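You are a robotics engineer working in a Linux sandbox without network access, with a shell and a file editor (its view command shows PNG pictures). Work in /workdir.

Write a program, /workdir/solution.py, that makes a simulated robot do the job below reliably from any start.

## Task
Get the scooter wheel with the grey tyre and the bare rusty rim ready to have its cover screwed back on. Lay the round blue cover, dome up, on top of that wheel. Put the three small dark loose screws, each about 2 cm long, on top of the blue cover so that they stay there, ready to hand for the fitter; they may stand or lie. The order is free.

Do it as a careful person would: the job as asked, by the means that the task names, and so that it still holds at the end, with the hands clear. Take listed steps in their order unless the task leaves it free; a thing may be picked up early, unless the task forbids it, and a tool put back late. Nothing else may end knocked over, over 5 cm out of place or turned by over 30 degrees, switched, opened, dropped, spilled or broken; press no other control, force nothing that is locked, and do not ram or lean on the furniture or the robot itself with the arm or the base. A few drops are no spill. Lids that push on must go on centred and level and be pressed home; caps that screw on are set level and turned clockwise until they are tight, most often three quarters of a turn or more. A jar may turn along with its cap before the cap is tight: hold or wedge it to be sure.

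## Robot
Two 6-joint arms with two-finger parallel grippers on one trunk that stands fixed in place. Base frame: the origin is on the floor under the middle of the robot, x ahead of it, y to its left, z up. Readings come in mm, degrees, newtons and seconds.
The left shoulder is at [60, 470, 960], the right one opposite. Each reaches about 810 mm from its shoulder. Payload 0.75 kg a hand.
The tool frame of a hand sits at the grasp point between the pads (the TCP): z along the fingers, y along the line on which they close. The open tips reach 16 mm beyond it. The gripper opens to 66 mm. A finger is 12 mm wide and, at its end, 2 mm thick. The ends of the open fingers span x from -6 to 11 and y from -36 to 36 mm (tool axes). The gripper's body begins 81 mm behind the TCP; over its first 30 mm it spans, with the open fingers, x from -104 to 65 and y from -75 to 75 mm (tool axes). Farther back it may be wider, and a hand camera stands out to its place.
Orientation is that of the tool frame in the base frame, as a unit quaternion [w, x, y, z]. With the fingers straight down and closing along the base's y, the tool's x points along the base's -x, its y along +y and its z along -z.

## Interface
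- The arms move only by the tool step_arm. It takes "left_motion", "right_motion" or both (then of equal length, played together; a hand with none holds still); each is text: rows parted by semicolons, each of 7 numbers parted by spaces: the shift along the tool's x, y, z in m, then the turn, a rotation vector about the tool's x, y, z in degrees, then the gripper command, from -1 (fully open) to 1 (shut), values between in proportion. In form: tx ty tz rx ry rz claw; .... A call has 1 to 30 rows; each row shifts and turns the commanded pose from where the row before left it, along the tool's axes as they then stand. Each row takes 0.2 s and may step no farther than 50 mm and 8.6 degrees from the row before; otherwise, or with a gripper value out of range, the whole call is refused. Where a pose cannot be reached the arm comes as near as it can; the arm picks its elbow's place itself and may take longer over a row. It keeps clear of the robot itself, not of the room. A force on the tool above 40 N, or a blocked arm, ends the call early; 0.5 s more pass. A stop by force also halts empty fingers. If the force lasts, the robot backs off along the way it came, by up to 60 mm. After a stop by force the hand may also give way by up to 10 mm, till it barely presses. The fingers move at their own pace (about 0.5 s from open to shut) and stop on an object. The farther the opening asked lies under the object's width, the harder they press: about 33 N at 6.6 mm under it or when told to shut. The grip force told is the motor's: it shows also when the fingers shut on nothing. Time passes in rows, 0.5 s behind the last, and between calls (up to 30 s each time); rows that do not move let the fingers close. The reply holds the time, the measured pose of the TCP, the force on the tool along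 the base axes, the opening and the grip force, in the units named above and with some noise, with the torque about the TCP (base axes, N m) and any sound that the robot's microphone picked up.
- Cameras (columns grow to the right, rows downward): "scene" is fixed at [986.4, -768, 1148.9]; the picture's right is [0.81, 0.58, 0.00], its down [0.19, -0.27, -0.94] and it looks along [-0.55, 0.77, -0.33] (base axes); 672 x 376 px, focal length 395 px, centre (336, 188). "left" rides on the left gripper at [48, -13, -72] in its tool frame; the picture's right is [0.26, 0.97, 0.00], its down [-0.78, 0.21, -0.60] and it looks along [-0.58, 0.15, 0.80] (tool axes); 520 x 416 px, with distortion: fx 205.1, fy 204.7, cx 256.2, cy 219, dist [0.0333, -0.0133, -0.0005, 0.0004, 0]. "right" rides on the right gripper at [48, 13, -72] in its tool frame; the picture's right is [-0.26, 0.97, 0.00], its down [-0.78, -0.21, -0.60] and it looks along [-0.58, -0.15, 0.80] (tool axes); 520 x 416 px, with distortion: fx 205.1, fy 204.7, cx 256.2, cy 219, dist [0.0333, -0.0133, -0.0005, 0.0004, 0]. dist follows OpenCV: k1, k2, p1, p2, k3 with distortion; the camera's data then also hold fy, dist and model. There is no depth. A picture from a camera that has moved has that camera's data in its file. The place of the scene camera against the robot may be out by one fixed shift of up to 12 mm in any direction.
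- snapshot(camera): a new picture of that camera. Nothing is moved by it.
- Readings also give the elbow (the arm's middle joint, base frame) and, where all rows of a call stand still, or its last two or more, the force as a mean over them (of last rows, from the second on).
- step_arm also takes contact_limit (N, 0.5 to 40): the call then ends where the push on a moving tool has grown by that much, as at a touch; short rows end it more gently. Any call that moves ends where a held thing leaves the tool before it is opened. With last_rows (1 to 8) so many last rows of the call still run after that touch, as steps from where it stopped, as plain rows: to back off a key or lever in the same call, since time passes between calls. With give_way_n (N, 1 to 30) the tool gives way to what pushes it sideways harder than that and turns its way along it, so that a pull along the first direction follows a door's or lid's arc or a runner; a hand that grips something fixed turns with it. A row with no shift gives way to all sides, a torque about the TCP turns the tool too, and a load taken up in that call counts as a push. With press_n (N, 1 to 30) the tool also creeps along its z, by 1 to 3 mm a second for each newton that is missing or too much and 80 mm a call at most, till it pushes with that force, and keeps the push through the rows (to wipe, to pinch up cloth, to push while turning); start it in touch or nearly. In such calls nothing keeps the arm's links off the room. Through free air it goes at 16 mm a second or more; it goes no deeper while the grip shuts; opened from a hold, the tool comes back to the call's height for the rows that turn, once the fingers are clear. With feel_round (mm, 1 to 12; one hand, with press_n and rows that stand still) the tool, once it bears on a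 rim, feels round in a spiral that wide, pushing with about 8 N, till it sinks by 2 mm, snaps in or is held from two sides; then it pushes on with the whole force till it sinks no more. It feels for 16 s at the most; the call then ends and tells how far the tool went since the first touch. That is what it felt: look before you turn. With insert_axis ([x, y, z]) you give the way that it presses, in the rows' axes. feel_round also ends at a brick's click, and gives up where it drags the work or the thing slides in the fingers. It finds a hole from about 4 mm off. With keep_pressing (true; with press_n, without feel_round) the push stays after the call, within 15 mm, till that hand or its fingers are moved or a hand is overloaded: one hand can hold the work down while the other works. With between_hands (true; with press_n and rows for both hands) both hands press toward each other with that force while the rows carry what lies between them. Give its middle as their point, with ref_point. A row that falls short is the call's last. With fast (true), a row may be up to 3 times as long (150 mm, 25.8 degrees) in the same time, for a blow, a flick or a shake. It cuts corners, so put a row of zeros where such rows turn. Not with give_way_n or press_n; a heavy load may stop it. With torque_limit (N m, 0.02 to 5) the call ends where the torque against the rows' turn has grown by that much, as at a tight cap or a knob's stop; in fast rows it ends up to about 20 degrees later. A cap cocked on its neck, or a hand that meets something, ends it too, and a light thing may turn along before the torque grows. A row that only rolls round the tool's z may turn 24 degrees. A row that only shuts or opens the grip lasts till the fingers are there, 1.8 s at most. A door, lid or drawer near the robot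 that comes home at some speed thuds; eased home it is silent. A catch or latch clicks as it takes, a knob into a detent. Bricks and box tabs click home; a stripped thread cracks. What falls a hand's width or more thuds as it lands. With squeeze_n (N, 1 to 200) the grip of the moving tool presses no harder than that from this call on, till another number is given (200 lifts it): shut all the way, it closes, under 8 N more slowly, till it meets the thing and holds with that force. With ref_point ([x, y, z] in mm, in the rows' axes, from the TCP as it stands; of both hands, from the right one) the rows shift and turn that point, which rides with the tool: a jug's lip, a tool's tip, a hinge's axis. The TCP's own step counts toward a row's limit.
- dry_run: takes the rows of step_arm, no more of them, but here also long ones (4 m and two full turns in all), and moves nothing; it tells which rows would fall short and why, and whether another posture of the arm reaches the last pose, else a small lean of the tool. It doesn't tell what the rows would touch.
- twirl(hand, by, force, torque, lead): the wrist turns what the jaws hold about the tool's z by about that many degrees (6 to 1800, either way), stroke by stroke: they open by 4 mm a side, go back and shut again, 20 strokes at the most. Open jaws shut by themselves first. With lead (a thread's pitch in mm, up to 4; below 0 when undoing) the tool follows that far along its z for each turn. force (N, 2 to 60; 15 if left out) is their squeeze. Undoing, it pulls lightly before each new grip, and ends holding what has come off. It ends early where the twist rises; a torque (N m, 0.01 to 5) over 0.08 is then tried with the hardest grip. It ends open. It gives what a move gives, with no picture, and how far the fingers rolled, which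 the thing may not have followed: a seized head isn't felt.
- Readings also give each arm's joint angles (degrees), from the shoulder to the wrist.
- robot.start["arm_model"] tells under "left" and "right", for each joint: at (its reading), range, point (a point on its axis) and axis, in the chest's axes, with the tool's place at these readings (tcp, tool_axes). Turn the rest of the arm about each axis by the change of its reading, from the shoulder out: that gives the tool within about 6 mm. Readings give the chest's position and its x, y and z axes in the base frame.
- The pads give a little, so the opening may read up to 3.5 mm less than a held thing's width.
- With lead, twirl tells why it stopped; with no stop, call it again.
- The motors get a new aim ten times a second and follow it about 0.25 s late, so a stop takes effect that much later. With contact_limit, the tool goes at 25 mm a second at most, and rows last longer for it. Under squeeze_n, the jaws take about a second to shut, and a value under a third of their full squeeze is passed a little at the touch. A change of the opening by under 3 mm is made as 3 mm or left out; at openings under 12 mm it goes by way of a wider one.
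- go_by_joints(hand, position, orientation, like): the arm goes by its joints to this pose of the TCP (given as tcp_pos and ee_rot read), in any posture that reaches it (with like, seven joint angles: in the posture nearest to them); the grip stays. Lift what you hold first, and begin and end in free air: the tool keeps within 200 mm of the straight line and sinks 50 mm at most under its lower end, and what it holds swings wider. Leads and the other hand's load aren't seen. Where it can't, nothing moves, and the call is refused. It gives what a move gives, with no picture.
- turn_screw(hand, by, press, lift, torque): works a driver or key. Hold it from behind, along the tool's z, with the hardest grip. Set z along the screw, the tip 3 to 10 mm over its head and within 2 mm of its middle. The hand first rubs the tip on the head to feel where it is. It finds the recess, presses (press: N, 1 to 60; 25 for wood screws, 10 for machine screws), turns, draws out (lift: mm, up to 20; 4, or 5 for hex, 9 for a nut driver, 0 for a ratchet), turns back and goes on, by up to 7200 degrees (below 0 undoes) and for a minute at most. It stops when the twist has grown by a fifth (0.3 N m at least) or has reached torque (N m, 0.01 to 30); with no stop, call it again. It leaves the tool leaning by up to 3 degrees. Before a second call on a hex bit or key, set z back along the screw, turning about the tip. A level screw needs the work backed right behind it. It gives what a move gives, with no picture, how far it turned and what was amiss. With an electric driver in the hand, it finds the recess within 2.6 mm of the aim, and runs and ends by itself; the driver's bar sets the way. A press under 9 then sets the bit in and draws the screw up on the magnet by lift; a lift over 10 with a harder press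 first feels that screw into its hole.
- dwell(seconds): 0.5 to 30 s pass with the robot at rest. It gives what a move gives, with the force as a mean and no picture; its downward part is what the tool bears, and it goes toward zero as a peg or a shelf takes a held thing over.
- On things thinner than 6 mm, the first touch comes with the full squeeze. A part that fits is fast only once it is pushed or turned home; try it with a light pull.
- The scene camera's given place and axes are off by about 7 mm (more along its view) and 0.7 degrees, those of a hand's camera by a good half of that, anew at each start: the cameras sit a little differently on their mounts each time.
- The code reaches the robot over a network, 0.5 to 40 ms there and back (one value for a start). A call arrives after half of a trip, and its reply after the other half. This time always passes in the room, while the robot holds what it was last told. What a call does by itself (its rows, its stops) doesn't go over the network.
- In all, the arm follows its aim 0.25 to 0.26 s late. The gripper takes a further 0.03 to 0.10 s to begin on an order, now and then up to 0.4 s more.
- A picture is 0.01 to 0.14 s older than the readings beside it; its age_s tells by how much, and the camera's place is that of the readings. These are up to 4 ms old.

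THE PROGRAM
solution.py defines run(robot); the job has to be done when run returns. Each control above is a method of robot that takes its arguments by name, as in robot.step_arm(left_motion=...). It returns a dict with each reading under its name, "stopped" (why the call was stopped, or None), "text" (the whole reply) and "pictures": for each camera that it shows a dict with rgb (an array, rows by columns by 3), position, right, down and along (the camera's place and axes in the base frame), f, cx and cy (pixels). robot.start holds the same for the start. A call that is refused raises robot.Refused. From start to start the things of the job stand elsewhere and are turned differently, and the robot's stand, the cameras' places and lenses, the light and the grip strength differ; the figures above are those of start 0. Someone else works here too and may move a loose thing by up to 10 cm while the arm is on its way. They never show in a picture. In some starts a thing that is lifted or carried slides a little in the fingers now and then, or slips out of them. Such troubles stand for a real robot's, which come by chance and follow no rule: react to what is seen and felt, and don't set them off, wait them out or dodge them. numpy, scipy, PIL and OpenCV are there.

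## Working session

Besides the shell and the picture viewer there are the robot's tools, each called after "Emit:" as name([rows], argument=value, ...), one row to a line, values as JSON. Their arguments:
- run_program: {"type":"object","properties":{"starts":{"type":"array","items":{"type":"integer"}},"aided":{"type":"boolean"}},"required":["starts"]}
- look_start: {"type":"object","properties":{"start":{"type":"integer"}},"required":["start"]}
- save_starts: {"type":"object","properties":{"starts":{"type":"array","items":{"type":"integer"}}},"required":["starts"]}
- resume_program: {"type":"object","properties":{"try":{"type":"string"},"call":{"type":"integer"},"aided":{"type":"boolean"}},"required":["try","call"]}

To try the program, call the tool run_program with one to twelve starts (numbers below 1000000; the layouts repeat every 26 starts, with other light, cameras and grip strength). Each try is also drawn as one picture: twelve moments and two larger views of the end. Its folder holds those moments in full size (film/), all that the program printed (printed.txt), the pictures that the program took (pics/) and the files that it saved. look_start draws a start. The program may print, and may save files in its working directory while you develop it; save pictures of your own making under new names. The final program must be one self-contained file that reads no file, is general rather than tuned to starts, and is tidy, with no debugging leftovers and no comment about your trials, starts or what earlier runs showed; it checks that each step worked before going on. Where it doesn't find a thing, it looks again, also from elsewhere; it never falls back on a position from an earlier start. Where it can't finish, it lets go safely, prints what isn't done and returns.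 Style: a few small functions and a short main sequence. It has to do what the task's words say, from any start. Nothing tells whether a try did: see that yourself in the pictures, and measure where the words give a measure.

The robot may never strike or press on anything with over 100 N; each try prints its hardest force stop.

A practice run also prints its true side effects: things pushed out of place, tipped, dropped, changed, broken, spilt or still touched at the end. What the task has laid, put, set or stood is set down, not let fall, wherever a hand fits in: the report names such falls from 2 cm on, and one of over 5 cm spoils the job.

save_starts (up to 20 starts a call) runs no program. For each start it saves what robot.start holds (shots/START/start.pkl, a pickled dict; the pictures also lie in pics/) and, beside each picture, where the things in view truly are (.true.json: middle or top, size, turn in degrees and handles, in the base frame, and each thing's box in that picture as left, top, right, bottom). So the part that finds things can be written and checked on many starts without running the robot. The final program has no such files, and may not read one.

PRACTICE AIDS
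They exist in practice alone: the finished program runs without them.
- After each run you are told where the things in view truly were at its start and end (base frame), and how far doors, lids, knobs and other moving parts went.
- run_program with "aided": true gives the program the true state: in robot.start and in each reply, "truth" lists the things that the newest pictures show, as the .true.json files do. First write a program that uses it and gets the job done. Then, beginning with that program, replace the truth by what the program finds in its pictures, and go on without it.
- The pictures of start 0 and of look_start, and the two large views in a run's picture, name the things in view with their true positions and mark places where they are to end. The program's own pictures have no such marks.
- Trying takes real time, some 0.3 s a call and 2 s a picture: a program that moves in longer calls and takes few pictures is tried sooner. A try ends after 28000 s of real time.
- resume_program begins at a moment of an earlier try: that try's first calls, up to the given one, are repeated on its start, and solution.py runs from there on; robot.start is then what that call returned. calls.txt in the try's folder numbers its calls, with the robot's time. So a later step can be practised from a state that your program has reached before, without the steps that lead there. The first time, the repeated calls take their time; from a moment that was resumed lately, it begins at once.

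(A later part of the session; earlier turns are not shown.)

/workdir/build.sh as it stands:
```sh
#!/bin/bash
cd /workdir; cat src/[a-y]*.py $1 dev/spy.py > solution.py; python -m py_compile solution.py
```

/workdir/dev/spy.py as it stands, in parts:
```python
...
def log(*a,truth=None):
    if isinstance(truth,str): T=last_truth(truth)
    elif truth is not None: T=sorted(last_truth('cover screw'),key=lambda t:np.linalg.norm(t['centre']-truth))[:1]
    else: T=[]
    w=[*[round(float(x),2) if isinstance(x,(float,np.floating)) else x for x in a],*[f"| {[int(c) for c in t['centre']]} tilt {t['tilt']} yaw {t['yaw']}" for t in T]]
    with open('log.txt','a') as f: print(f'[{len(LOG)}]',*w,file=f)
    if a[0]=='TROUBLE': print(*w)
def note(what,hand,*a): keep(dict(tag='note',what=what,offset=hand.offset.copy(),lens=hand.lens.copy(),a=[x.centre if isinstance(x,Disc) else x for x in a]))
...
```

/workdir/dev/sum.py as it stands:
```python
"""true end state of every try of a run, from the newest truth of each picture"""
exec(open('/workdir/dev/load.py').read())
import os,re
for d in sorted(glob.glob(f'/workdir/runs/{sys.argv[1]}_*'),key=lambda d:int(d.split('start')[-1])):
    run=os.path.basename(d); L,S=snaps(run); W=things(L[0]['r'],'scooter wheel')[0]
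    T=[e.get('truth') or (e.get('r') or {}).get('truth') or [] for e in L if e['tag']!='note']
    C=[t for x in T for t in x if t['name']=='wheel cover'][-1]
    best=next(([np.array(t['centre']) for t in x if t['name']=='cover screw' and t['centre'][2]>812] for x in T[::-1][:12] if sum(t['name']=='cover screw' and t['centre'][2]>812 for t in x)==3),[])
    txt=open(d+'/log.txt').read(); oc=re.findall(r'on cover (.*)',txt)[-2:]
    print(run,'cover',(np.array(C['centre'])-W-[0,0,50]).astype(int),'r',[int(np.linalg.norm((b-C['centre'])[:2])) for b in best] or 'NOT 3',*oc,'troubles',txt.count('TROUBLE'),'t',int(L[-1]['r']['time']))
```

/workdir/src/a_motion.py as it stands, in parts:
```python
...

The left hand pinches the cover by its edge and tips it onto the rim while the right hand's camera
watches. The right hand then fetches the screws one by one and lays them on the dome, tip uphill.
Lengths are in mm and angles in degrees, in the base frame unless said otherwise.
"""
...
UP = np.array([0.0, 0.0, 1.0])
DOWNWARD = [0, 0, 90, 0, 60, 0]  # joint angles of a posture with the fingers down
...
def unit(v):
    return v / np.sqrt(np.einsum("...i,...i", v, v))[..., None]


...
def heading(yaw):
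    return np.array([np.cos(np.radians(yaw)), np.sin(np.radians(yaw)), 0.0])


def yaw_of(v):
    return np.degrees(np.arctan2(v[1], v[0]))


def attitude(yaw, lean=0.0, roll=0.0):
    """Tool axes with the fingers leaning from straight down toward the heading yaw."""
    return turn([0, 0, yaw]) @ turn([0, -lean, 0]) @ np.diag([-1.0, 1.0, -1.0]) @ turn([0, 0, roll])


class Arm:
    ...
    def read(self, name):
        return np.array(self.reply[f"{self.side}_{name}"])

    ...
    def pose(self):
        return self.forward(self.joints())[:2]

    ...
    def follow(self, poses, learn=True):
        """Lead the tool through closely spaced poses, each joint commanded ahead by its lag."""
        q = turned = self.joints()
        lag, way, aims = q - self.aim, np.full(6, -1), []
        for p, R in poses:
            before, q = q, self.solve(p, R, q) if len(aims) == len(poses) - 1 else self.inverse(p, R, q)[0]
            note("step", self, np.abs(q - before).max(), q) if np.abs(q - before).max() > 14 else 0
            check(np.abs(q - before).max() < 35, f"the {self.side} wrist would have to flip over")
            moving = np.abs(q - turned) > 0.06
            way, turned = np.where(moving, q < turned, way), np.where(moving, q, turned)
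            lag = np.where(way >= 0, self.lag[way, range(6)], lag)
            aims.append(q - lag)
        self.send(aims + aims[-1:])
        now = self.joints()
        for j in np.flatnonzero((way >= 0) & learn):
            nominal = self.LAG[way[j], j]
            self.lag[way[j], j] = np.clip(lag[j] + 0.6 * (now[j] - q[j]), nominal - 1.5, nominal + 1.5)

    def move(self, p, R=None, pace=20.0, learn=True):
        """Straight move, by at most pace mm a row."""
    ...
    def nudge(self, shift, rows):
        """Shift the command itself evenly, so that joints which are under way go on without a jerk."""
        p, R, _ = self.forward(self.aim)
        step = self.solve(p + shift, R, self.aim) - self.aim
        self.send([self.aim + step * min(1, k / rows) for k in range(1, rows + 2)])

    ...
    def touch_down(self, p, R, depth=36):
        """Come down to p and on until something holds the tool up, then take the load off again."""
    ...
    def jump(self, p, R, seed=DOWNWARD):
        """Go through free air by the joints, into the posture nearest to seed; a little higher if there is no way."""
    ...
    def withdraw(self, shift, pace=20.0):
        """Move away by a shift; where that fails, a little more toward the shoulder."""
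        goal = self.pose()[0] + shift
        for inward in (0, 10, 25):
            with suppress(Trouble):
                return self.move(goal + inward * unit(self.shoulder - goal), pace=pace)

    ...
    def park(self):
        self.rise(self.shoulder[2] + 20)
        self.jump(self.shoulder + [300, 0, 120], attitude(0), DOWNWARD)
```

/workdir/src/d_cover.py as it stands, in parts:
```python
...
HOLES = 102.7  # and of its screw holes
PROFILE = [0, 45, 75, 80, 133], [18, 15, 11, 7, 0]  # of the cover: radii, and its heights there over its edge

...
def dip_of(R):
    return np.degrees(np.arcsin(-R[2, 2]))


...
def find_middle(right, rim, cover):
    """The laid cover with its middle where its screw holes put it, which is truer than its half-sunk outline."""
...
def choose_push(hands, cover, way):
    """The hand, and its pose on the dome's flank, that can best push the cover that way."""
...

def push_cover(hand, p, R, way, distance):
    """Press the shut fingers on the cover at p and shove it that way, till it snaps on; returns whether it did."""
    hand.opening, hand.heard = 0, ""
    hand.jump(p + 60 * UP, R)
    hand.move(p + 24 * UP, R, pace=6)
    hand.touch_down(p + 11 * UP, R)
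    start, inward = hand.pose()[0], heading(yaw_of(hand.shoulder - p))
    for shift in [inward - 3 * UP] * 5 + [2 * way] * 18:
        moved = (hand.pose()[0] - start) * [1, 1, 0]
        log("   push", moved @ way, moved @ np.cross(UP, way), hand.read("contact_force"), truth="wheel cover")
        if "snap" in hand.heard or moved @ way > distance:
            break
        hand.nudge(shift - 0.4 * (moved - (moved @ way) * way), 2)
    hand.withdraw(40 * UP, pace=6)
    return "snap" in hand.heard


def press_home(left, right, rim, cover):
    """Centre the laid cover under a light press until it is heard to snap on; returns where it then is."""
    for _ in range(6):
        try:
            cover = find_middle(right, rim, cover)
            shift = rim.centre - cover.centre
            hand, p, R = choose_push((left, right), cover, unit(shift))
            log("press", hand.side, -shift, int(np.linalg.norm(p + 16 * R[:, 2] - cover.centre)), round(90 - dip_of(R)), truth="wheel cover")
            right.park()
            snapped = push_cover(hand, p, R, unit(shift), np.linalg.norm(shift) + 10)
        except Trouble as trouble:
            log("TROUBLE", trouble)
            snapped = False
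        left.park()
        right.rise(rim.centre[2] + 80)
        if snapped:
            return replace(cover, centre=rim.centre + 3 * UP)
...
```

Emit:
run_program(starts=[209,210,211,212,213,214,215,216], aided=true)

```text
start 209: the program ran to its end; ended at 117 s after 84 calls; force stops 0; side effects: none; picture: runs/041_start209/film.png
truly, at the start (base frame, mm): wheel cover middle [600.0, 290.0, 901.0], turned -90.0 degrees; scooter wheel middle [570.0, -20.0, 767.0], turned -90.0 degrees; cover screw middle [584.0, -294.0, 730.0], turned -3.0 degrees; cover screw middle [469.0, -266.0, 730.0], turned 34.0 degrees; cover screw middle [692.0, -338.0, 730.0], turned -160.0 degrees; old engine middle [786.0, 794.0, 852.0], turned -90.0 degrees; spark plug middle [741.0, 601.0, 926.0], turned -90.0 degrees
truly, at the end (base frame, mm): wheel cover middle [570.0, -20.0, 820.0], turned -67.0 degrees; scooter wheel middle [570.0, -20.0, 767.0], turned -90.0 degrees; cover screw middle [584.0, -294.0, 730.0], turned -3.0 degrees; cover screw middle [469.0, -266.0, 730.0], turned 34.0 degrees; cover screw middle [692.0, -338.0, 730.0], turned -160.0 degrees; grease tin middle [600.0, 290.0, 809.0], turned -90.0 degrees; spark plug middle [741.0, 601.0, 926.0], turned -90.0 degrees; screwdriver middle [824.0, 115.0, 865.0], turned 6.0 degrees; hammer middle [886.0, -127.0, 861.0], turned -93.0 degrees

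start 210: the program ran to its end; ended at 120 s after 88 calls; force stops 0; side effects: none; picture: runs/041_start210/film.png
truly, at the start (base frame, mm): wheel cover middle [500.0, 240.0, 901.0], turned -90.0 degrees; scooter wheel middle [470.0, -70.0, 767.0], turned -90.0 degrees; cover screw middle [420.0, -310.0, 730.0], turned -108.0 degrees; cover screw middle [345.0, -319.0, 730.0], turned -91.0 degrees; cover screw middle [466.0, -419.0, 730.0], turned 93.0 degrees; grease tin middle [500.0, 240.0, 809.0], turned -90.0 degrees; screwdriver middle [724.0, 65.0, 865.0], turned 6.0 degrees
truly, at the end (base frame, mm): wheel cover middle [470.0, -70.0, 820.0], turned -78.0 degrees; scooter wheel middle [470.0, -70.0, 767.0], turned -90.0 degrees; cover screw middle [420.0, -310.0, 730.0], turned -108.0 degrees; cover screw middle [345.0, -319.0, 730.0], turned -91.0 degrees; cover screw middle [466.0, -419.0, 730.0], turned 93.0 degrees; spark plug middle [641.0, 551.0, 926.0], turned -90.0 degrees; grease tin middle [500.0, 240.0, 809.0], turned -90.0 degrees; screwdriver middle [724.0, 65.0, 865.0], turned 6.0 degrees; hammer middle [786.0, -177.0, 861.0], turned -93.0 degrees

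start 211: the program ran to its end; ended at 123 s after 90 calls; force stops 0; side effects: none; picture: runs/041_start211/film.png
truly, at the start (base frame, mm): wheel cover middle [550.0, 340.0, 901.0], turned -90.0 degrees; scooter wheel middle [520.0, 30.0, 767.0], turned -90.0 degrees; cover screw middle [464.0, -218.0, 730.0], turned -165.0 degrees; cover screw middle [432.0, -213.0, 730.0], turned -40.0 degrees; cover screw middle [522.0, -285.0, 730.0], turned 138.0 degrees; spark plug middle [691.0, 651.0, 926.0], turned -90.0 degrees; old engine middle [736.0, 844.0, 852.0], turned -90.0 degrees
truly, at the end (base frame, mm): wheel cover middle [520.0, 30.0, 820.0], turned -68.0 degrees; scooter wheel middle [520.0, 30.0, 767.0], turned -90.0 degrees; cover screw middle [464.0, -218.0, 730.0], turned -165.0 degrees; cover screw middle [432.0, -213.0, 730.0], turned -40.0 degrees; cover screw middle [522.0, -285.0, 730.0], turned 138.0 degrees; grease tin middle [550.0, 340.0, 809.0], turned -90.0 degrees; spark plug middle [691.0, 651.0, 926.0], turned -90.0 degrees; screwdriver middle [774.0, 165.0, 865.0], turned 6.0 degrees; hammer middle [836.0, -77.0, 861.0], turned -93.0 degrees

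start 212: the program ran to its end; ended at 125 s after 93 calls; force stops 0; side effects: none; picture: runs/041_start212/film.png
truly, at the start (base frame, mm): wheel cover middle [550.0, 290.0, 901.0], turned -90.0 degrees; scooter wheel middle [520.0, -20.0, 767.0], turned -90.0 degrees; cover screw middle [456.0, -275.0, 730.0], turned 0.0 degrees; cover screw middle [379.0, -285.0, 730.0], turned 83.0 degrees; cover screw middle [517.0, -392.0, 730.0], turned -34.0 degrees; spark plug middle [691.0, 601.0, 926.0], turned -90.0 degrees; old engine middle [736.0, 794.0, 852.0], turned -90.0 degrees
truly, at the end (base frame, mm): wheel cover middle [520.0, -20.0, 820.0], turned -71.0 degrees; scooter wheel middle [520.0, -20.0, 767.0], turned -90.0 degrees; cover screw middle [456.0, -275.0, 730.0], turned 0.0 degrees; cover screw middle [379.0, -285.0, 730.0], turned 83.0 degrees; cover screw middle [517.0, -392.0, 730.0], turned -34.0 degrees; grease tin middle [550.0, 290.0, 809.0], turned -90.0 degrees; spark plug middle [691.0, 601.0, 926.0], turned -90.0 degrees; screwdriver middle [774.0, 115.0, 865.0], turned 6.0 degrees; hammer middle [835.0, -127.0, 861.0], turned -93.0 degrees

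start 213: the program ran to its end; ended at 113 s after 81 calls; force stops 0; side effects: none; picture: runs/041_start213/film.png
truly, at the start (base frame, mm): wheel cover middle [550.0, 340.0, 901.0], turned -90.0 degrees; scooter wheel middle [520.0, 30.0, 767.0], turned -90.0 degrees; cover screw middle [474.0, -223.0, 730.0], turned -5.0 degrees; cover screw middle [381.0, -235.0, 730.0], turned -51.0 degrees; cover screw middle [546.0, -300.0, 730.0], turned -104.0 degrees; spark plug middle [691.0, 651.0, 926.0], turned -90.0 degrees; old engine middle [736.0, 844.0, 852.0], turned -90.0 degrees
truly, at the end (base frame, mm): wheel cover middle [520.0, 30.0, 820.0], turned -69.0 degrees; scooter wheel middle [520.0, 30.0, 767.0], turned -90.0 degrees; cover screw middle [474.0, -223.0, 730.0], turned -5.0 degrees; cover screw middle [381.0, -235.0, 730.0], turned -51.0 degrees; cover screw middle [546.0, -300.0, 730.0], turned -104.0 degrees; grease tin middle [550.0, 340.0, 809.0], turned -90.0 degrees; spark plug middle [691.0, 651.0, 926.0], turned -90.0 degrees; screwdriver middle [774.0, 165.0, 865.0], turned 6.0 degrees; hammer middle [836.0, -77.0, 861.0], turned -93.0 degrees

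start 214: the program ran to its end; ended at 111 s after 77 calls; force stops 0; side effects: none; picture: runs/041_start214/film.png
truly, at the start (base frame, mm): wheel cover middle [600.0, 340.0, 901.0], turned -90.0 degrees; scooter wheel middle [570.0, 30.0, 767.0], turned -90.0 degrees; cover screw middle [575.0, -220.0, 730.0], turned -24.0 degrees; cover screw middle [486.0, -211.0, 730.0], turned 69.0 degrees; cover screw middle [613.0, -287.0, 730.0], turned 160.0 degrees; spark plug middle [741.0, 651.0, 926.0], turned -90.0 degrees; old engine middle [786.0, 844.0, 852.0], turned -90.0 degrees
truly, at the end (base frame, mm): wheel cover middle [570.0, 30.0, 820.0], turned -66.0 degrees; scooter wheel middle [570.0, 30.0, 767.0], turned -90.0 degrees; cover screw middle [575.0, -220.0, 730.0], turned -24.0 degrees; cover screw middle [486.0, -211.0, 730.0], turned 69.0 degrees; cover screw middle [613.0, -287.0, 730.0], turned 160.0 degrees; grease tin middle [600.0, 340.0, 809.0], turned -90.0 degrees; screwdriver middle [824.0, 165.0, 865.0], turned 6.0 degrees; spark plug middle [741.0, 651.0, 926.0], turned -90.0 degrees; hammer middle [885.0, -77.0, 861.0], turned -93.0 degrees

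start 215: the program ran to its end; ended at 120 s after 86 calls; force stops 0; side effects: none; picture: runs/041_start215/film.png
truly, at the start (base frame, mm): wheel cover middle [550.0, 340.0, 901.0], turned -90.0 degrees; scooter wheel middle [520.0, 30.0, 767.0], turned -90.0 degrees; cover screw middle [516.0, -233.0, 730.0], turned 141.0 degrees; cover screw middle [442.0, -210.0, 730.0], turned -170.0 degrees; cover screw middle [592.0, -287.0, 730.0], turned 142.0 degrees; grease tin middle [550.0, 340.0, 809.0], turned -90.0 degrees
truly, at the end (base frame, mm): wheel cover middle [520.0, 30.0, 820.0], turned -68.0 degrees; scooter wheel middle [520.0, 30.0, 767.0], turned -90.0 degrees; cover screw middle [592.0, -287.0, 730.0], turned 142.0 degrees; grease tin middle [550.0, 340.0, 809.0], turned -90.0 degrees; spark plug middle [691.0, 651.0, 926.0], turned -90.0 degrees; screwdriver middle [774.0, 165.0, 865.0], turned 6.0 degrees; hammer middle [836.0, -77.0, 861.0], turned -93.0 degrees

start 216: the program ran to its end; ended at 112 s after 79 calls; force stops 0; side effects: none; picture: runs/041_start216/film.png
truly, at the start (base frame, mm): wheel cover middle [550.0, 290.0, 901.0], turned -90.0 degrees; scooter wheel middle [520.0, -20.0, 767.0], turned -90.0 degrees; cover screw middle [499.0, -310.0, 730.0], turned 95.0 degrees; cover screw middle [449.0, -332.0, 730.0], turned -154.0 degrees; cover screw middle [639.0, -358.0, 730.0], turned -125.0 degrees; spark plug middle [691.0, 601.0, 926.0], turned -90.0 degrees; old engine middle [736.0, 794.0, 852.0], turned -90.0 degrees
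truly, at the end (base frame, mm): wheel cover middle [520.0, -20.0, 820.0], turned -71.0 degrees; scooter wheel middle [520.0, -20.0, 767.0], turned -90.0 degrees; cover screw middle [499.0, -310.0, 730.0], turned 95.0 degrees; cover screw middle [449.0, -332.0, 730.0], turned -154.0 degrees; cover screw middle [639.0, -358.0, 730.0], turned -125.0 degrees; grease tin middle [550.0, 290.0, 809.0], turned -90.0 degrees; spark plug middle [691.0, 601.0, 926.0], turned -90.0 degrees; screwdriver middle [774.0, 115.0, 865.0], turned 6.0 degrees; hammer middle [836.0, -127.0, 861.0], turned -93.0 degrees
```

```bash
cd /workdir; for d in runs/041_*; do echo $d; grep -c push $d/log.txt; grep '\] press\|\] end' $d/log.txt | cut -c1-110; grep push $d/log.txt | tail -1| cut -c1-110; done; grep push runs/041_start212/log.txt | cut -c1-100
```

```text
runs/041_start209
9
[59] press left [-4.3  0.9 -0. ] 88 16 | [566, -18, 817] tilt 0 yaw -67.0
[85] end [-0.5 -0.8  3. ] | [570, -20, 820] tilt 0 yaw -67.0
[78]    push 1.13 -0.39 [-25.1  25.1  12.9] | [568, -20, 817] tilt 0 yaw -67.0
runs/041_start210
8
[60] press left [-3.   1.7 -0. ] 88 12 | [468, -68, 817] tilt 0 yaw -78.0
[89] end [-0.9 -0.4  3. ] | [470, -70, 820] tilt 0 yaw -78.0
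[82]    push 1.5 -0.71 [-15.6  20.8  15.1] | [468, -68, 817] tilt 0 yaw -78.0
runs/041_start211
13
[59] press right [-4.  -0.3 -0. ] 88 16 | [517, 31, 817] tilt 0 yaw -68.0
[91] end [-1.  -0.9  3. ] | [520, 30, 820] tilt 0 yaw -68.0
[84]    push 4.33 2.33 [-21.3 -19.   13.8] | [518, 31, 817] tilt 0 yaw -68.0
runs/041_start212
11
[64] press left [-3.5  3.6 -0. ] 88 12 | [517, -16, 817] tilt 0 yaw -71.0
[94] end [-0.8 -0.4  3. ] | [520, -20, 820] tilt 0 yaw -71.0
[87]    push 7.96 -2.89 [-15.5  12.8  15.1] | [519, -18, 817] tilt 0 yaw -71.0
runs/041_start213
5
[60] press left [-2.4  2.  -0. ] 88 12 | [518, 33, 817] tilt 0 yaw -69.0
[82] end [-0.7 -0.7  3. ] | [520, 30, 820] tilt 0 yaw -69.0
[75]    push 0.91 -0.3 [ 2.3 -1.7 18.3] | [519, 32, 817] tilt 0 yaw -69.0
runs/041_start214
1
[58] press left [-2.5  0.7 -0. ] 88 12 | [568, 32, 817] tilt 0 yaw -66.0
[78] end [-0.1 -0.7  3. ] | [570, 30, 820] tilt 0 yaw -66.0
[71]    push 0.0 0.0 [ 16.1 -15.3   9.9] | [568, 31, 817] tilt 0 yaw -66.0
runs/041_start215
8
[59] press left [-2.3  2.1 -0. ] 88 12 | [518, 33, 817] tilt 0 yaw -68.0
[87] end [-0.3 -0.5  3. ] | [520, 30, 820] tilt 0 yaw -68.0
[80]    push 1.57 -0.48 [-19.7  18.2  18.8] | [519, 32, 817] tilt 0 yaw -68.0
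runs/041_start216
3
[60] press left [-2.7  1.6 -0. ] 88 12 | [517, -18, 817] tilt 0 yaw -71.0
[80] end [-0.  -0.8  3. ] | [520, -20, 820] tilt 0 yaw -71.0
[73]    push 1.34 -0.5 [  8.5 -10.3  15.2] | [518, -19, 817] tilt 0 yaw -71.0
[77]    push 0.0 0.0 [-12.4  13.1   3.7] | [517, -16, 817] tilt 0 yaw -71.0
[78]    push 0.2 -0.1 [ 1.3 -1.1  9.6] | [517, -16, 817] tilt 0 yaw -71.0
[79]    push 0.58 -0.05 [ 4.7 -5.2 14.4] | [517, -16, 817] tilt 0 yaw -71.0
[80]    push 1.06 -0.1 [ 4.6 -6.1 17.4] | [517, -16, 817] tilt 0 yaw -71.0
[81]    push 0.97 -0.15 [ 6.  -6.1 18. ] | [517, -16, 817] tilt 0 yaw -71.0
[82]    push 0.88 -0.15 [ 5.4 -6.1 20. ] | [517, -16, 818] tilt 1 yaw -71.0
[83]    push 0.95 -0.07 [-12.   12.5  14.4] | [518, -17, 817] tilt 0 yaw -71.0
[84]    push 2.17 -0.25 [-14.8  17.2  15.4] | [518, -17, 817] tilt 0 yaw -71.0
[85]    push 4.42 -0.2 [-10.9  11.2  17. ] | [518, -17, 817] tilt 0 yaw -71.0
[86]    push 6.08 -2.24 [-14.6  13.9  15.7] | [518, -17, 817] tilt 0 yaw -71.0
[87]    push 7.96 -2.89 [-15.5  12.8  15.1] | [519, -18, 817] tilt 0 yaw -71.0
```

```bash
cd /workdir; grep -h TROUBLE runs/02[1456]*/log.txt runs/036*/log.txt | sed 's/^\[[0-9]*\] //; s/!! [0-9.]*/!!/' | cut -c1-90 | sort | uniq -c | sort -rn; grep -l "slipped\|not in the hand\|left the" runs/0*/log.txt | tr '\n' ' '; python - <<'EOF'
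p='/workdir/src/d_cover.py'; s=open(p).read()
s=s.replace("[18, 15, 11, 7, 0]","[18, 15, 11, 6, 0]")
a=s.index('def push_cover')
s=s[:a]+'''def push_cover(hand, p, R, way, distance):
    """Press the shut fingers on the cover at p and shove it that way, till it snaps on or they have gone that far."""
    hand.opening = 0
    hand.jump(p + 60 * UP, R)
    hand.move(p + 24 * UP, R, pace=6)
    hand.touch_down(p + 11 * UP, R)
    start, against_skid = hand.pose()[0], heading(yaw_of(hand.shoulder - p))
    for shift in [against_skid - 3 * UP] * 5 + [2 * way] * 18:
        moved = (hand.pose()[0] - start) * [1, 1, 0]
        log("   push", moved @ way, moved @ np.cross(UP, way), hand.read("contact_force"), truth="wheel cover")
        if "snap" in hand.heard or moved @ way > distance:
            break
        hand.nudge(shift - 0.4 * (moved - (moved @ way) * way), 2)
    hand.withdraw(40 * UP, pace=6)


def press_home(left, right, rim, cover):
    """Centre the laid cover under a light press until it is heard to snap on; returns where it then is."""
    for _ in range(6):
        with suppress(Trouble):
            cover = find_middle(right, rim, cover)
            shift = rim.centre - cover.centre
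            hand, p, R = choose_push((left, right), cover, unit(shift))
            log("press", hand.side, -shift, int(np.linalg.norm(p + 16 * R[:, 2] - cover.centre)), round(90 - dip_of(R)), truth="wheel cover")
            right.park()
            push_cover(hand, p, R, unit(shift), np.linalg.norm(shift) + 10)
        left.park()
        right.park()
        if "snap" in left.heard + right.heard:
            return replace(cover, centre=rim.centre + 3 * UP)
    print("Not done: the cover lies on the wheel, but was not heard to snap on.")
    return cover
'''
open(p,'w').write(s)
p='/workdir/src/a_motion.py'; s=open(p).read()
s=s.replace("attitude(0), DOWNWARD)","attitude(0))")
s=s.replace('''The left hand pinches the cover by its edge and tips it onto the rim while the right hand's camera
watches. The right hand then fetches the screws one by one and lays them on the dome, tip uphill.''','''The left hand pinches the cover by its edge and tips it onto the rim while the right hand's camera
watches. A fingertip centres it and presses it home. The right hand then fetches the screws one by
one and lays them on the dome, tip uphill.''')
s=s.replace('''            note("step", self, np.abs(q - before).max(), q) if np.abs(q - before).max() > 14 else 0
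''','')
open(p,'w').write(s)
EOF
./build.sh
```

```text
     12 TROUBLE the screw is not where it was seen
      3 TROUBLE !! None ['heard: snap']
      1 TROUBLE the screw is not between the fingers
      1 TROUBLE the screw is held end to end and has to be taken anew
      1 TROUBLE the right hand cannot reach [ 619. -132.  895.]
      1 TROUBLE the right hand cannot reach [ 615. -136.  894.]
      1 TROUBLE the fingers missed the screw
      1 TROUBLE stopped in row 2 (left hand): the force on the tool passed its limit at 40 N (the 
      1 TROUBLE !! stopped in row 2 (left hand): the force on the tool passed its limit at 40 N (t
runs/017_start13/log.txt runs/017_start2/log.txt runs/017_start4/log.txt runs/017_start9/log.txt runs/033_start21/log.txt 
```

Emit:
run_program(starts=[217,218,219,220,221,222,223,224,225], aided=true)

```text
start 217: the program ran to its end; ended at 420 s after 303 calls; force stops 0; side effects: none; picture: runs/042_start217/film.png
truly, at the start (base frame, mm): wheel cover middle [500.0, 240.0, 901.0], turned -90.0 degrees; scooter wheel middle [470.0, -70.0, 767.0], turned -90.0 degrees; cover screw middle [490.0, -378.0, 730.0], turned -66.0 degrees; cover screw middle [407.0, -314.0, 730.0], turned 104.0 degrees; cover screw middle [521.0, -410.0, 730.0], turned 11.0 degrees; spark plug middle [641.0, 551.0, 926.0], turned -90.0 degrees; old engine middle [686.0, 744.0, 852.0], turned -90.0 degrees
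truly, at the end (base frame, mm): wheel cover middle [470.0, -70.0, 820.0], turned -78.0 degrees; scooter wheel middle [470.0, -70.0, 767.0], turned -90.0 degrees; cover screw middle [451.0, -107.0, 832.0], turned -20.0 degrees; cover screw middle [434.0, -88.0, 832.0], turned -27.0 degrees; cover screw middle [437.0, -47.0, 833.0], turned 42.0 degrees; spark plug middle [641.0, 551.0, 926.0], turned -90.0 degrees; grease tin middle [500.0, 240.0, 809.0], turned -90.0 degrees; clutch cover middle [456.0, -667.0, 740.0], turned -90.0 degrees
truly, parts that move: wheel axle turns from 0 (shut) to 360 (open) degrees: 0 at the start, 0 to 0 on the way, 0 at the end
TROUBLE the screw is not where it was seen

start 218: the program ran to its end; ended at 439 s after 300 calls; force stops 0; side effects: none; picture: runs/042_start218/film.png
truly, at the start (base frame, mm): wheel cover middle [550.0, 340.0, 901.0], turned -90.0 degrees; scooter wheel middle [550.0, 28.0, 767.0], turned -179.0 degrees; cover screw middle [482.0, -218.0, 730.0], turned -174.0 degrees; cover screw middle [430.0, -220.0, 730.0], turned -90.0 degrees; cover screw middle [553.0, -302.0, 730.0], turned 107.0 degrees; spark plug middle [691.0, 651.0, 926.0], turned -90.0 degrees; old engine middle [736.0, 844.0, 852.0], turned -90.0 degrees
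truly, at the end (base frame, mm): wheel cover middle [550.0, 28.0, 820.0], turned -65.0 degrees; scooter wheel middle [550.0, 28.0, 767.0], turned -179.0 degrees; grease tin middle [550.0, 340.0, 809.0], turned -90.0 degrees; clutch cover middle [506.0, -567.0, 740.0], turned -90.0 degrees; spark plug middle [691.0, 651.0, 926.0], turned -90.0 degrees; clutch bell middle [509.0, -686.0, 740.0], turned -90.0 degrees
truly, parts that move: wheel axle turns from 0 (shut) to 360 (open) degrees: 0 at the start, 0 to 0 on the way, 0 at the end

start 219: the program ran to its end; ended at 369 s after 268 calls; force stops 0; side effects: none; picture: runs/042_start219/film.png
truly, at the start (base frame, mm): wheel cover middle [550.0, 290.0, 901.0], turned -90.0 degrees; scooter wheel middle [520.0, -20.0, 767.0], turned -90.0 degrees; cover screw middle [469.0, -259.0, 730.0], turned 74.0 degrees; cover screw middle [403.0, -296.0, 730.0], turned -55.0 degrees; cover screw middle [542.0, -338.0, 730.0], turned 113.0 degrees; old engine middle [736.0, 794.0, 852.0], turned -90.0 degrees; spark plug middle [691.0, 601.0, 926.0], turned -90.0 degrees
truly, at the end (base frame, mm): wheel cover middle [520.0, -20.0, 820.0], turned -72.0 degrees; scooter wheel middle [520.0, -20.0, 767.0], turned -90.0 degrees; cover screw middle [473.0, 1.0, 832.0], turned 68.0 degrees; cover screw middle [499.0, -52.0, 832.0], turned -27.0 degrees; cover screw middle [486.0, -30.0, 832.0], turned 113.0 degrees; grease tin middle [550.0, 290.0, 809.0], turned -90.0 degrees; spark plug middle [691.0, 601.0, 926.0], turned -90.0 degrees; clutch cover middle [506.0, -617.0, 740.0], turned -90.0 degrees
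truly, parts that move: wheel axle turns from 0 (shut) to 360 (open) degrees: 0 at the start, 0 to 0 on the way, 0 at the end

start 220: the program ran to its end; ended at 846 s after 509 calls; force stops 0; side effects: none; picture: runs/042_start220/film.png
truly, at the start (base frame, mm): wheel cover middle [500.0, 290.0, 901.0], turned -90.0 degrees; scooter wheel middle [470.0, -20.0, 767.0], turned -90.0 degrees; cover screw middle [516.0, -334.0, 730.0], turned 87.0 degrees; cover screw middle [405.0, -258.0, 730.0], turned 2.0 degrees; cover screw middle [578.0, -349.0, 730.0], turned 53.0 degrees; spark plug middle [641.0, 601.0, 926.0], turned -90.0 degrees; old engine middle [686.0, 794.0, 852.0], turned -90.0 degrees
truly, at the end (base frame, mm): wheel cover middle [470.0, -20.0, 820.0], turned -74.0 degrees; scooter wheel middle [470.0, -20.0, 767.0], turned -90.0 degrees; cover screw middle [453.0, -54.0, 833.0], turned 159.0 degrees; cover screw middle [436.0, -38.0, 832.0], turned -57.0 degrees; cover screw middle [438.0, -16.0, 833.0], turned 70.0 degrees; spark plug middle [641.0, 601.0, 926.0], turned -90.0 degrees; grease tin middle [500.0, 290.0, 809.0], turned -90.0 degrees; clutch cover middle [456.0, -617.0, 740.0], turned -90.0 degrees; clutch bell middle [459.0, -737.0, 740.0], turned -90.0 degrees
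truly, parts that move: wheel axle turns from 0 (shut) to 360 (open) degrees: 0 at the start, 0 to 0 on the way, 0 at the end
TROUBLE the screw is not between the fingers

start 221: the program ran to its end; ended at 372 s after 264 calls; force stops 0; side effects: none; picture: runs/042_start221/film.png
truly, at the start (base frame, mm): wheel cover middle [500.0, 240.0, 901.0], turned -90.0 degrees; scooter wheel middle [470.0, -70.0, 767.0], turned -90.0 degrees; cover screw middle [427.0, -352.0, 730.0], turned -174.0 degrees; cover screw middle [338.0, -335.0, 730.0], turned 9.0 degrees; cover screw middle [484.0, -396.0, 730.0], turned 143.0 degrees; grease tin middle [500.0, 240.0, 809.0], turned -90.0 degrees; screwdriver middle [724.0, 65.0, 865.0], turned 6.0 degrees
truly, at the end (base frame, mm): wheel cover middle [470.0, -70.0, 820.0], turned -78.0 degrees; scooter wheel middle [470.0, -70.0, 767.0], turned -90.0 degrees; cover screw middle [435.0, -53.0, 833.0], turned 65.0 degrees; cover screw middle [438.0, -83.0, 832.0], turned -64.0 degrees; cover screw middle [448.0, -106.0, 832.0], turned 176.0 degrees; spark plug middle [641.0, 551.0, 926.0], turned -90.0 degrees; grease tin middle [500.0, 240.0, 809.0], turned -90.0 degrees; clutch cover middle [456.0, -667.0, 740.0], turned -90.0 degrees
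truly, parts that move: wheel axle turns from 0 (shut) to 360 (open) degrees: 0 at the start, 0 to 0 on the way, 0 at the end

start 222: the program ran to its end; ended at 444 s after 318 calls; force stops 0; side effects: none; picture: runs/042_start222/film.png
truly, at the start (base frame, mm): wheel cover middle [600.0, 290.0, 901.0], turned -90.0 degrees; scooter wheel middle [570.0, -20.0, 767.0], turned -90.0 degrees; cover screw middle [565.0, -279.0, 730.0], turned -29.0 degrees; cover screw middle [497.0, -306.0, 730.0], turned -127.0 degrees; cover screw middle [661.0, -344.0, 730.0], turned -125.0 degrees; old engine middle [786.0, 794.0, 852.0], turned -90.0 degrees; spark plug middle [741.0, 601.0, 926.0], turned -90.0 degrees
truly, at the end (base frame, mm): wheel cover middle [570.0, -20.0, 820.0], turned -68.0 degrees; scooter wheel middle [570.0, -20.0, 767.0], turned -90.0 degrees; cover screw middle [547.0, -53.0, 832.0], turned -29.0 degrees; grease tin middle [600.0, 290.0, 809.0], turned -90.0 degrees; clutch cover middle [556.0, -617.0, 740.0], turned -90.0 degrees; spark plug middle [741.0, 601.0, 926.0], turned -90.0 degrees
truly, parts that move: wheel axle turns from 0 (shut) to 360 (open) degrees: 0 at the start, 0 to 0 on the way, 0 at the end
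TROUBLE the screw is not where it was seen

start 223: the program ran to its end; ended at 357 s after 265 calls; force stops 0; side effects: none; picture: runs/042_start223/film.png
truly, at the start (base frame, mm): wheel cover middle [550.0, 340.0, 901.0], turned -90.0 degrees; scooter wheel middle [520.0, 30.0, 767.0], turned -90.0 degrees; cover screw middle [479.0, -215.0, 730.0], turned -108.0 degrees; cover screw middle [425.0, -212.0, 730.0], turned 175.0 degrees; cover screw middle [504.0, -360.0, 730.0], turned -53.0 degrees; spark plug middle [691.0, 651.0, 926.0], turned -90.0 degrees; old engine middle [736.0, 844.0, 852.0], turned -90.0 degrees
truly, at the end (base frame, mm): wheel cover middle [520.0, 30.0, 820.0], turned -68.0 degrees; scooter wheel middle [520.0, 30.0, 767.0], turned -90.0 degrees; cover screw middle [505.0, -17.0, 832.0], turned 167.0 degrees; cover screw middle [492.0, 10.0, 832.0], turned 129.0 degrees; cover screw middle [477.0, 37.0, 832.0], turned -82.0 degrees; grease tin middle [550.0, 340.0, 809.0], turned -90.0 degrees; clutch cover middle [506.0, -567.0, 740.0], turned -90.0 degrees; spark plug middle [691.0, 651.0, 926.0], turned -90.0 degrees; clutch bell middle [509.0, -686.0, 740.0], turned -90.0 degrees
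truly, parts that move: wheel axle turns from 0 (shut) to 360 (open) degrees: 0 at the start, 0 to 0 on the way, 0 at the end

start 224: the program ran to its end; ended at 362 s after 269 calls; force stops 0; side effects: none; picture: runs/042_start224/film.png
truly, at the start (base frame, mm): wheel cover middle [600.0, 340.0, 901.0], turned -90.0 degrees; scooter wheel middle [570.0, 30.0, 767.0], turned -90.0 degrees; cover screw middle [588.0, -221.0, 730.0], turned 31.0 degrees; cover screw middle [683.0, -255.0, 730.0], turned 144.0 degrees; old engine middle [786.0, 844.0, 852.0], turned -90.0 degrees; spark plug middle [741.0, 651.0, 926.0], turned -90.0 degrees
truly, at the end (base frame, mm): wheel cover middle [570.0, 30.0, 820.0], turned -65.0 degrees; scooter wheel middle [570.0, 30.0, 767.0], turned -90.0 degrees; cover screw middle [549.0, -6.0, 832.0], turned -19.0 degrees; cover screw middle [539.0, 11.0, 832.0], turned -75.0 degrees; cover screw middle [518.0, 30.0, 831.0], turned 102.0 degrees; grease tin middle [600.0, 340.0, 809.0], turned -90.0 degrees; clutch cover middle [556.0, -567.0, 740.0], turned -90.0 degrees; spark plug middle [741.0, 651.0, 926.0], turned -90.0 degrees
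truly, parts that move: wheel axle turns from 0 (shut) to 360 (open) degrees: 0 at the start, 0 to 0 on the way, 0 at the end

start 225: the program ran to its end; ended at 444 s after 313 calls; force stops 0; side effects: none; picture: runs/042_start225/film.png
truly, at the start (base frame, mm): wheel cover middle [550.0, 240.0, 901.0], turned -90.0 degrees; scooter wheel middle [520.0, -70.0, 767.0], turned -90.0 degrees; cover screw middle [481.0, -346.0, 730.0], turned 96.0 degrees; cover screw middle [377.0, -357.0, 730.0], turned -113.0 degrees; cover screw middle [661.0, -398.0, 730.0], turned -33.0 degrees; old engine middle [736.0, 744.0, 852.0], turned -90.0 degrees; spark plug middle [691.0, 551.0, 926.0], turned -90.0 degrees
truly, at the end (base frame, mm): wheel cover middle [520.0, -70.0, 820.0], turned -75.0 degrees; scooter wheel middle [520.0, -70.0, 767.0], turned -90.0 degrees; cover screw middle [483.0, -80.0, 832.0], turned 105.0 degrees; cover screw middle [507.0, -114.0, 832.0], turned 167.0 degrees; cover screw middle [489.0, -100.0, 832.0], turned 112.0 degrees; spark plug middle [691.0, 551.0, 926.0], turned -90.0 degrees; grease tin middle [550.0, 240.0, 809.0], turned -90.0 degrees; clutch cover middle [506.0, -667.0, 740.0], turned -90.0 degrees
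truly, parts that move: wheel axle turns from 0 (shut) to 360 (open) degrees: 0 at the start, 0 to 0 on the way, 0 at the end
TROUBLE the screw is not where it was seen
```

```bash
cd /workdir; python dev/sum.py 042; grep -c '\] press' runs/042*/log.txt | tr '\n' ' '; echo; grep -h '\] press' runs/042*/log.txt | cut -c1-110; grep -h ' down ' runs/042*/log.txt | sed 's/.*down \(\[[^]]*\]\).*/\1/' | tr '\n' ' '; echo; sed -n '/press/,$p' runs/042_start220/log.txt | grep -v push | cut -c1-150
```

```text
042_start217 cover [ 0  0  3] r [41, 40, 40] [135 134 167] [181 204 155] troubles 1 t 419
042_start218 cover [ 0  0  3] r [40, 36, 49] [157 139 130] [149 182 176] troubles 0 t 438
042_start219 cover [ 0  0  3] r [51, 38, 35] [170 138 181] [188 207 124] troubles 0 t 369
042_start220 cover [ 0  0  3] r [38, 38, 32] [101 116 114] [152 157  75] troubles 1 t 845
042_start221 cover [ 0  0  3] r [38, 34, 42] [173 150 190] [187 203 187] troubles 0 t 371
042_start222 cover [ 0  0  3] r [34, 36, 40] [157 135 165] [197 182 153] troubles 1 t 443
042_start223 cover [ 0  0  3] r [49, 34, 43] [189 146 190] [188 206 219] troubles 0 t 356
042_start224 cover [ 0  0  3] r [41, 36, 52] [180 137 163] [182 222 221] troubles 0 t 362
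042_start225 cover [ 0  0  3] r [38, 45, 43] [173 138 123] [150 187 182] troubles 1 t 443
runs/042_start217/log.txt:1 runs/042_start218/log.txt:1 runs/042_start219/log.txt:1 runs/042_start220/log.txt:1 runs/042_start221/log.txt:1 runs/042_start222/log.txt:1 runs/042_start223/log.txt:1 runs/042_start224/log.txt:1 runs/042_start225/log.txt:1 
[62] press left [-1.7  1.7 -0. ] 88 12 | [468, -67, 817] tilt 0 yaw -78.0
[58] press left [-3.9  1.  -0. ] 88 12 | [547, 30, 817] tilt 0 yaw -66.0
[61] press left [-3.1  1.6 -0. ] 88 12 | [517, -18, 817] tilt 0 yaw -72.0
[64] press left [-3.1  1.9 -0. ] 88 12 | [467, -18, 817] tilt 0 yaw -74.0
[59] press left [-2.9  1.7 -0. ] 88 12 | [467, -68, 817] tilt 0 yaw -78.0
[61] press left [-1.6  3.1 -0. ] 88 12 | [568, -17, 817] tilt 0 yaw -68.0
[59] press left [-3.7  1.3 -0. ] 88 12 | [516, 32, 817] tilt 0 yaw -68.0
[60] press left [-2.7  1.7 -0. ] 88 12 | [568, 32, 817] tilt 0 yaw -65.0
[59] press left [-2.1  2.4 -0. ] 88 12 | [518, -67, 817] tilt 0 yaw -75.0
[ 0.6  0.7 -0.4] [-0.6  1.5 -2.2] [-0.2  1.  -2.7] [ 1.8  1.4 -0.3] [-0.2  1.2 -1.6] [ 1.5 -0.1 -1.6] [ 0.6  0.5 -3.1] [-0.1  1.  -1.6] [ 1.2 -1.4 -1.3] [-0.6  0.2 -1.9] [ 1.9 -3.5 -1.4] [ 1.3 -0.2 -2.6] [ 2.8  2.4 -1.2] [ 1.4 -1.3  0.4] [ 1.  -0.2 -1.6] [ 0.3  1.4 -1.6] [ 0.4 -0.2 -1.9] [0.6 2.9 0. ] [ 1.   0.5 -1.6] [-0.4  0.5 -0.6] [ 0.4  2.9 -0.8] [ 0.2  1.1 -1.5] [-1.2  1.5  1.1] [ 2.7 -1.3 -2.7] [ 1.2  0.5 -2. ] [ 0.8  0.4 -3.1] [ 0.6  1.2 -7. ] 
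[64] press left [-3.1  1.9 -0. ] 88 12 | [467, -18, 817] tilt 0 yaw -74.0
[119] loose [(50, 17, 14), (37, 17, 19), (36, 17, 16)]
[119]  grasp 63 16 15.13 S hold 2
[122]   hover 95 0.53 S | [405, -258, 730] tilt 0 yaw 2.0
[124]   hover 45 0.52 S | [405, -258, 730] tilt 0 yaw 2.0
[133]   bench -2.27 | [405, -258, 730] tilt 0 yaw 2.0
[134]   align 0.76 [-2.5  0.  -7.6] [0. 0. 0.] | [405, -258, 730] tilt 0 yaw 2.0
[139]   align 0.68 [ 1.  -2.1 -0.3] [-0.7  1.   0. ] | [405, -258, 730] tilt 0 yaw 2.0
[140]   grip 10.7 0 | [404, -256, 730] tilt 1 yaw 2.0
[152]   down [-0.6  0.2 -1.9] 10.7 [424.3 -22.  849.1] 30 48 [-84.2  22.1 102.2] | [442, -36, 838] tilt 33 yaw -36.0
[155]   left | [437, -38, 832] tilt 85 yaw -57.0
[162] on cover [114]
[162] on cover [155]
[182] loose [(37, 17, 16), (36, 17, 19)]
[182] loose [(37, 17, 16), (36, 17, 19)]
[202] loose [(37, 17, 18), (36, 17, 19)]
[202] loose [(37, 17, 18), (36, 17, 19)]
[223] loose [(38, 17, 14), (36, 17, 17)]
[223] loose [(38, 17, 14), (36, 17, 17)]
[243] loose [(34, 17, 16), (32, 17, 17)]
[243] loose [(34, 17, 16), (32, 17, 17)]
[243]  grasp 18 4 24.99 S hold 2
[246]   hover 95 0.68 S | [516, -334, 730] tilt 0 yaw 87.0
[248]   hover 45 0.5 S | [516, -334, 730] tilt 0 yaw 87.0
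[258]   bench -3.77 | [516, -334, 730] tilt 0 yaw 87.0
[259]   align 0.32 [ 1.3  0.2 -8. ] [0. 0. 0.] | [516, -334, 730] tilt 0 yaw 87.0
[265] TROUBLE the screw is not between the fingers
[274] on cover [117]
[274] on cover [142]
[294] loose [(35, 17, 19), (40, 17, 16)]
[294] loose [(35, 17, 19), (40, 17, 16)]
[314] loose [(35, 17, 19), (38, 17, 18)]
[314] loose [(35, 17, 19), (38, 17, 18), (18, 6, 158)]
[335] loose [(36, 17, 17), (37, 17, 14), (18, 6, 158)]
[335] loose [(36, 17, 17), (37, 17, 14), (18, 6, 158)]
[355] loose [(34, 17, 17), (34, 17, 16), (18, 6, 158)]
[355] loose [(34, 17, 17), (34, 17, 16), (18, 6, 158)]
[355]  grasp 15 4 40.88 S hold 2
[358]   hover 95 0.58 S | [578, -349, 730] tilt 0 yaw 53.0
[360]   hover 45 0.64 S | [578, -349, 730] tilt 0 yaw 53.0
[370]   bench -4.31 | [578, -349, 730] tilt 0 yaw 53.0
[371]   align 0.74 [-1.9  0.4 -7.9] [0. 0. 0.] | [578, -349, 730] tilt 0 yaw 53.0
[378]   align 0.64 [ 2.7  2.2 -1.7] [ 0.4 -0.7  0. ] | [578, -349, 730] tilt 0 yaw 53.0
[381]   align 0.63 [-3.2 -1.5  0.4] [-0.1  0.   0. ] | [578, -349, 730] tilt 0 yaw 53.0
[388]   align 0.67 [-0.7  0.3  1. ] [-0.5 -0.6  0. ] | [578, -349, 730] tilt 0 yaw 53.0
[389]   grip 10.7 0 | [578, -350, 730] tilt 0 yaw 54.0
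[400]   down [ 1.9 -3.5 -1.4] 10.7 [417.5   5.6 846.4] -10 48 [-58.2  65.6 104.4] | [441, -17, 838] tilt 45 yaw 39.0
[403]   left | [438, -16, 833] tilt 83 yaw 70.0
[410] on cover [112 100]
[410] on cover [147  90]
[430] loose [(34, 17, 17)]
[430] loose [(34, 17, 17)]
[450] loose [(38, 17, 18)]
[450] loose [(38, 17, 18)]
[470] loose [(35, 17, 14)]
[470] loose [(35, 17, 14)]
[490] loose [(32, 17, 16)]
[490] loose [(32, 17, 16)]
[490]  grasp -2 4 21.41 S hold 2
[493]   hover 95 0.47 S | [516, -334, 730] tilt 0 yaw 87.0
[495]   hover 45 0.67 S | [516, -334, 730] tilt 0 yaw 87.0
[504]   bench -4.0 | [516, -334, 730] tilt 0 yaw 87.0
[505]   align 0.68 [ 0.1 -0.5 -8. ] [0. 0. 0.] | [516, -334, 730] tilt 0 yaw 87.0
[509]   align 0.76 [-0.6  0.1 -0.7] [-0.4  0.2  0. ] | [516, -334, 730] tilt 0 yaw 87.0
[510]   grip 10.4 0 | [516, -334, 730] tilt 0 yaw 87.0
[522]   down [ 1.3 -0.2 -2.6] 10.4 [440.5 -45.4 844.9] 70 48 [ 77.4  21.4 -97.7] | [436, -38, 832] tilt 85 yaw -57.0
[525]   left | [436, -38, 832] tilt 85 yaw -57.0
[532] on cover [101 116 114]
[532] on cover [152 157  75]
[536] MB 203 cpu 221.14
```

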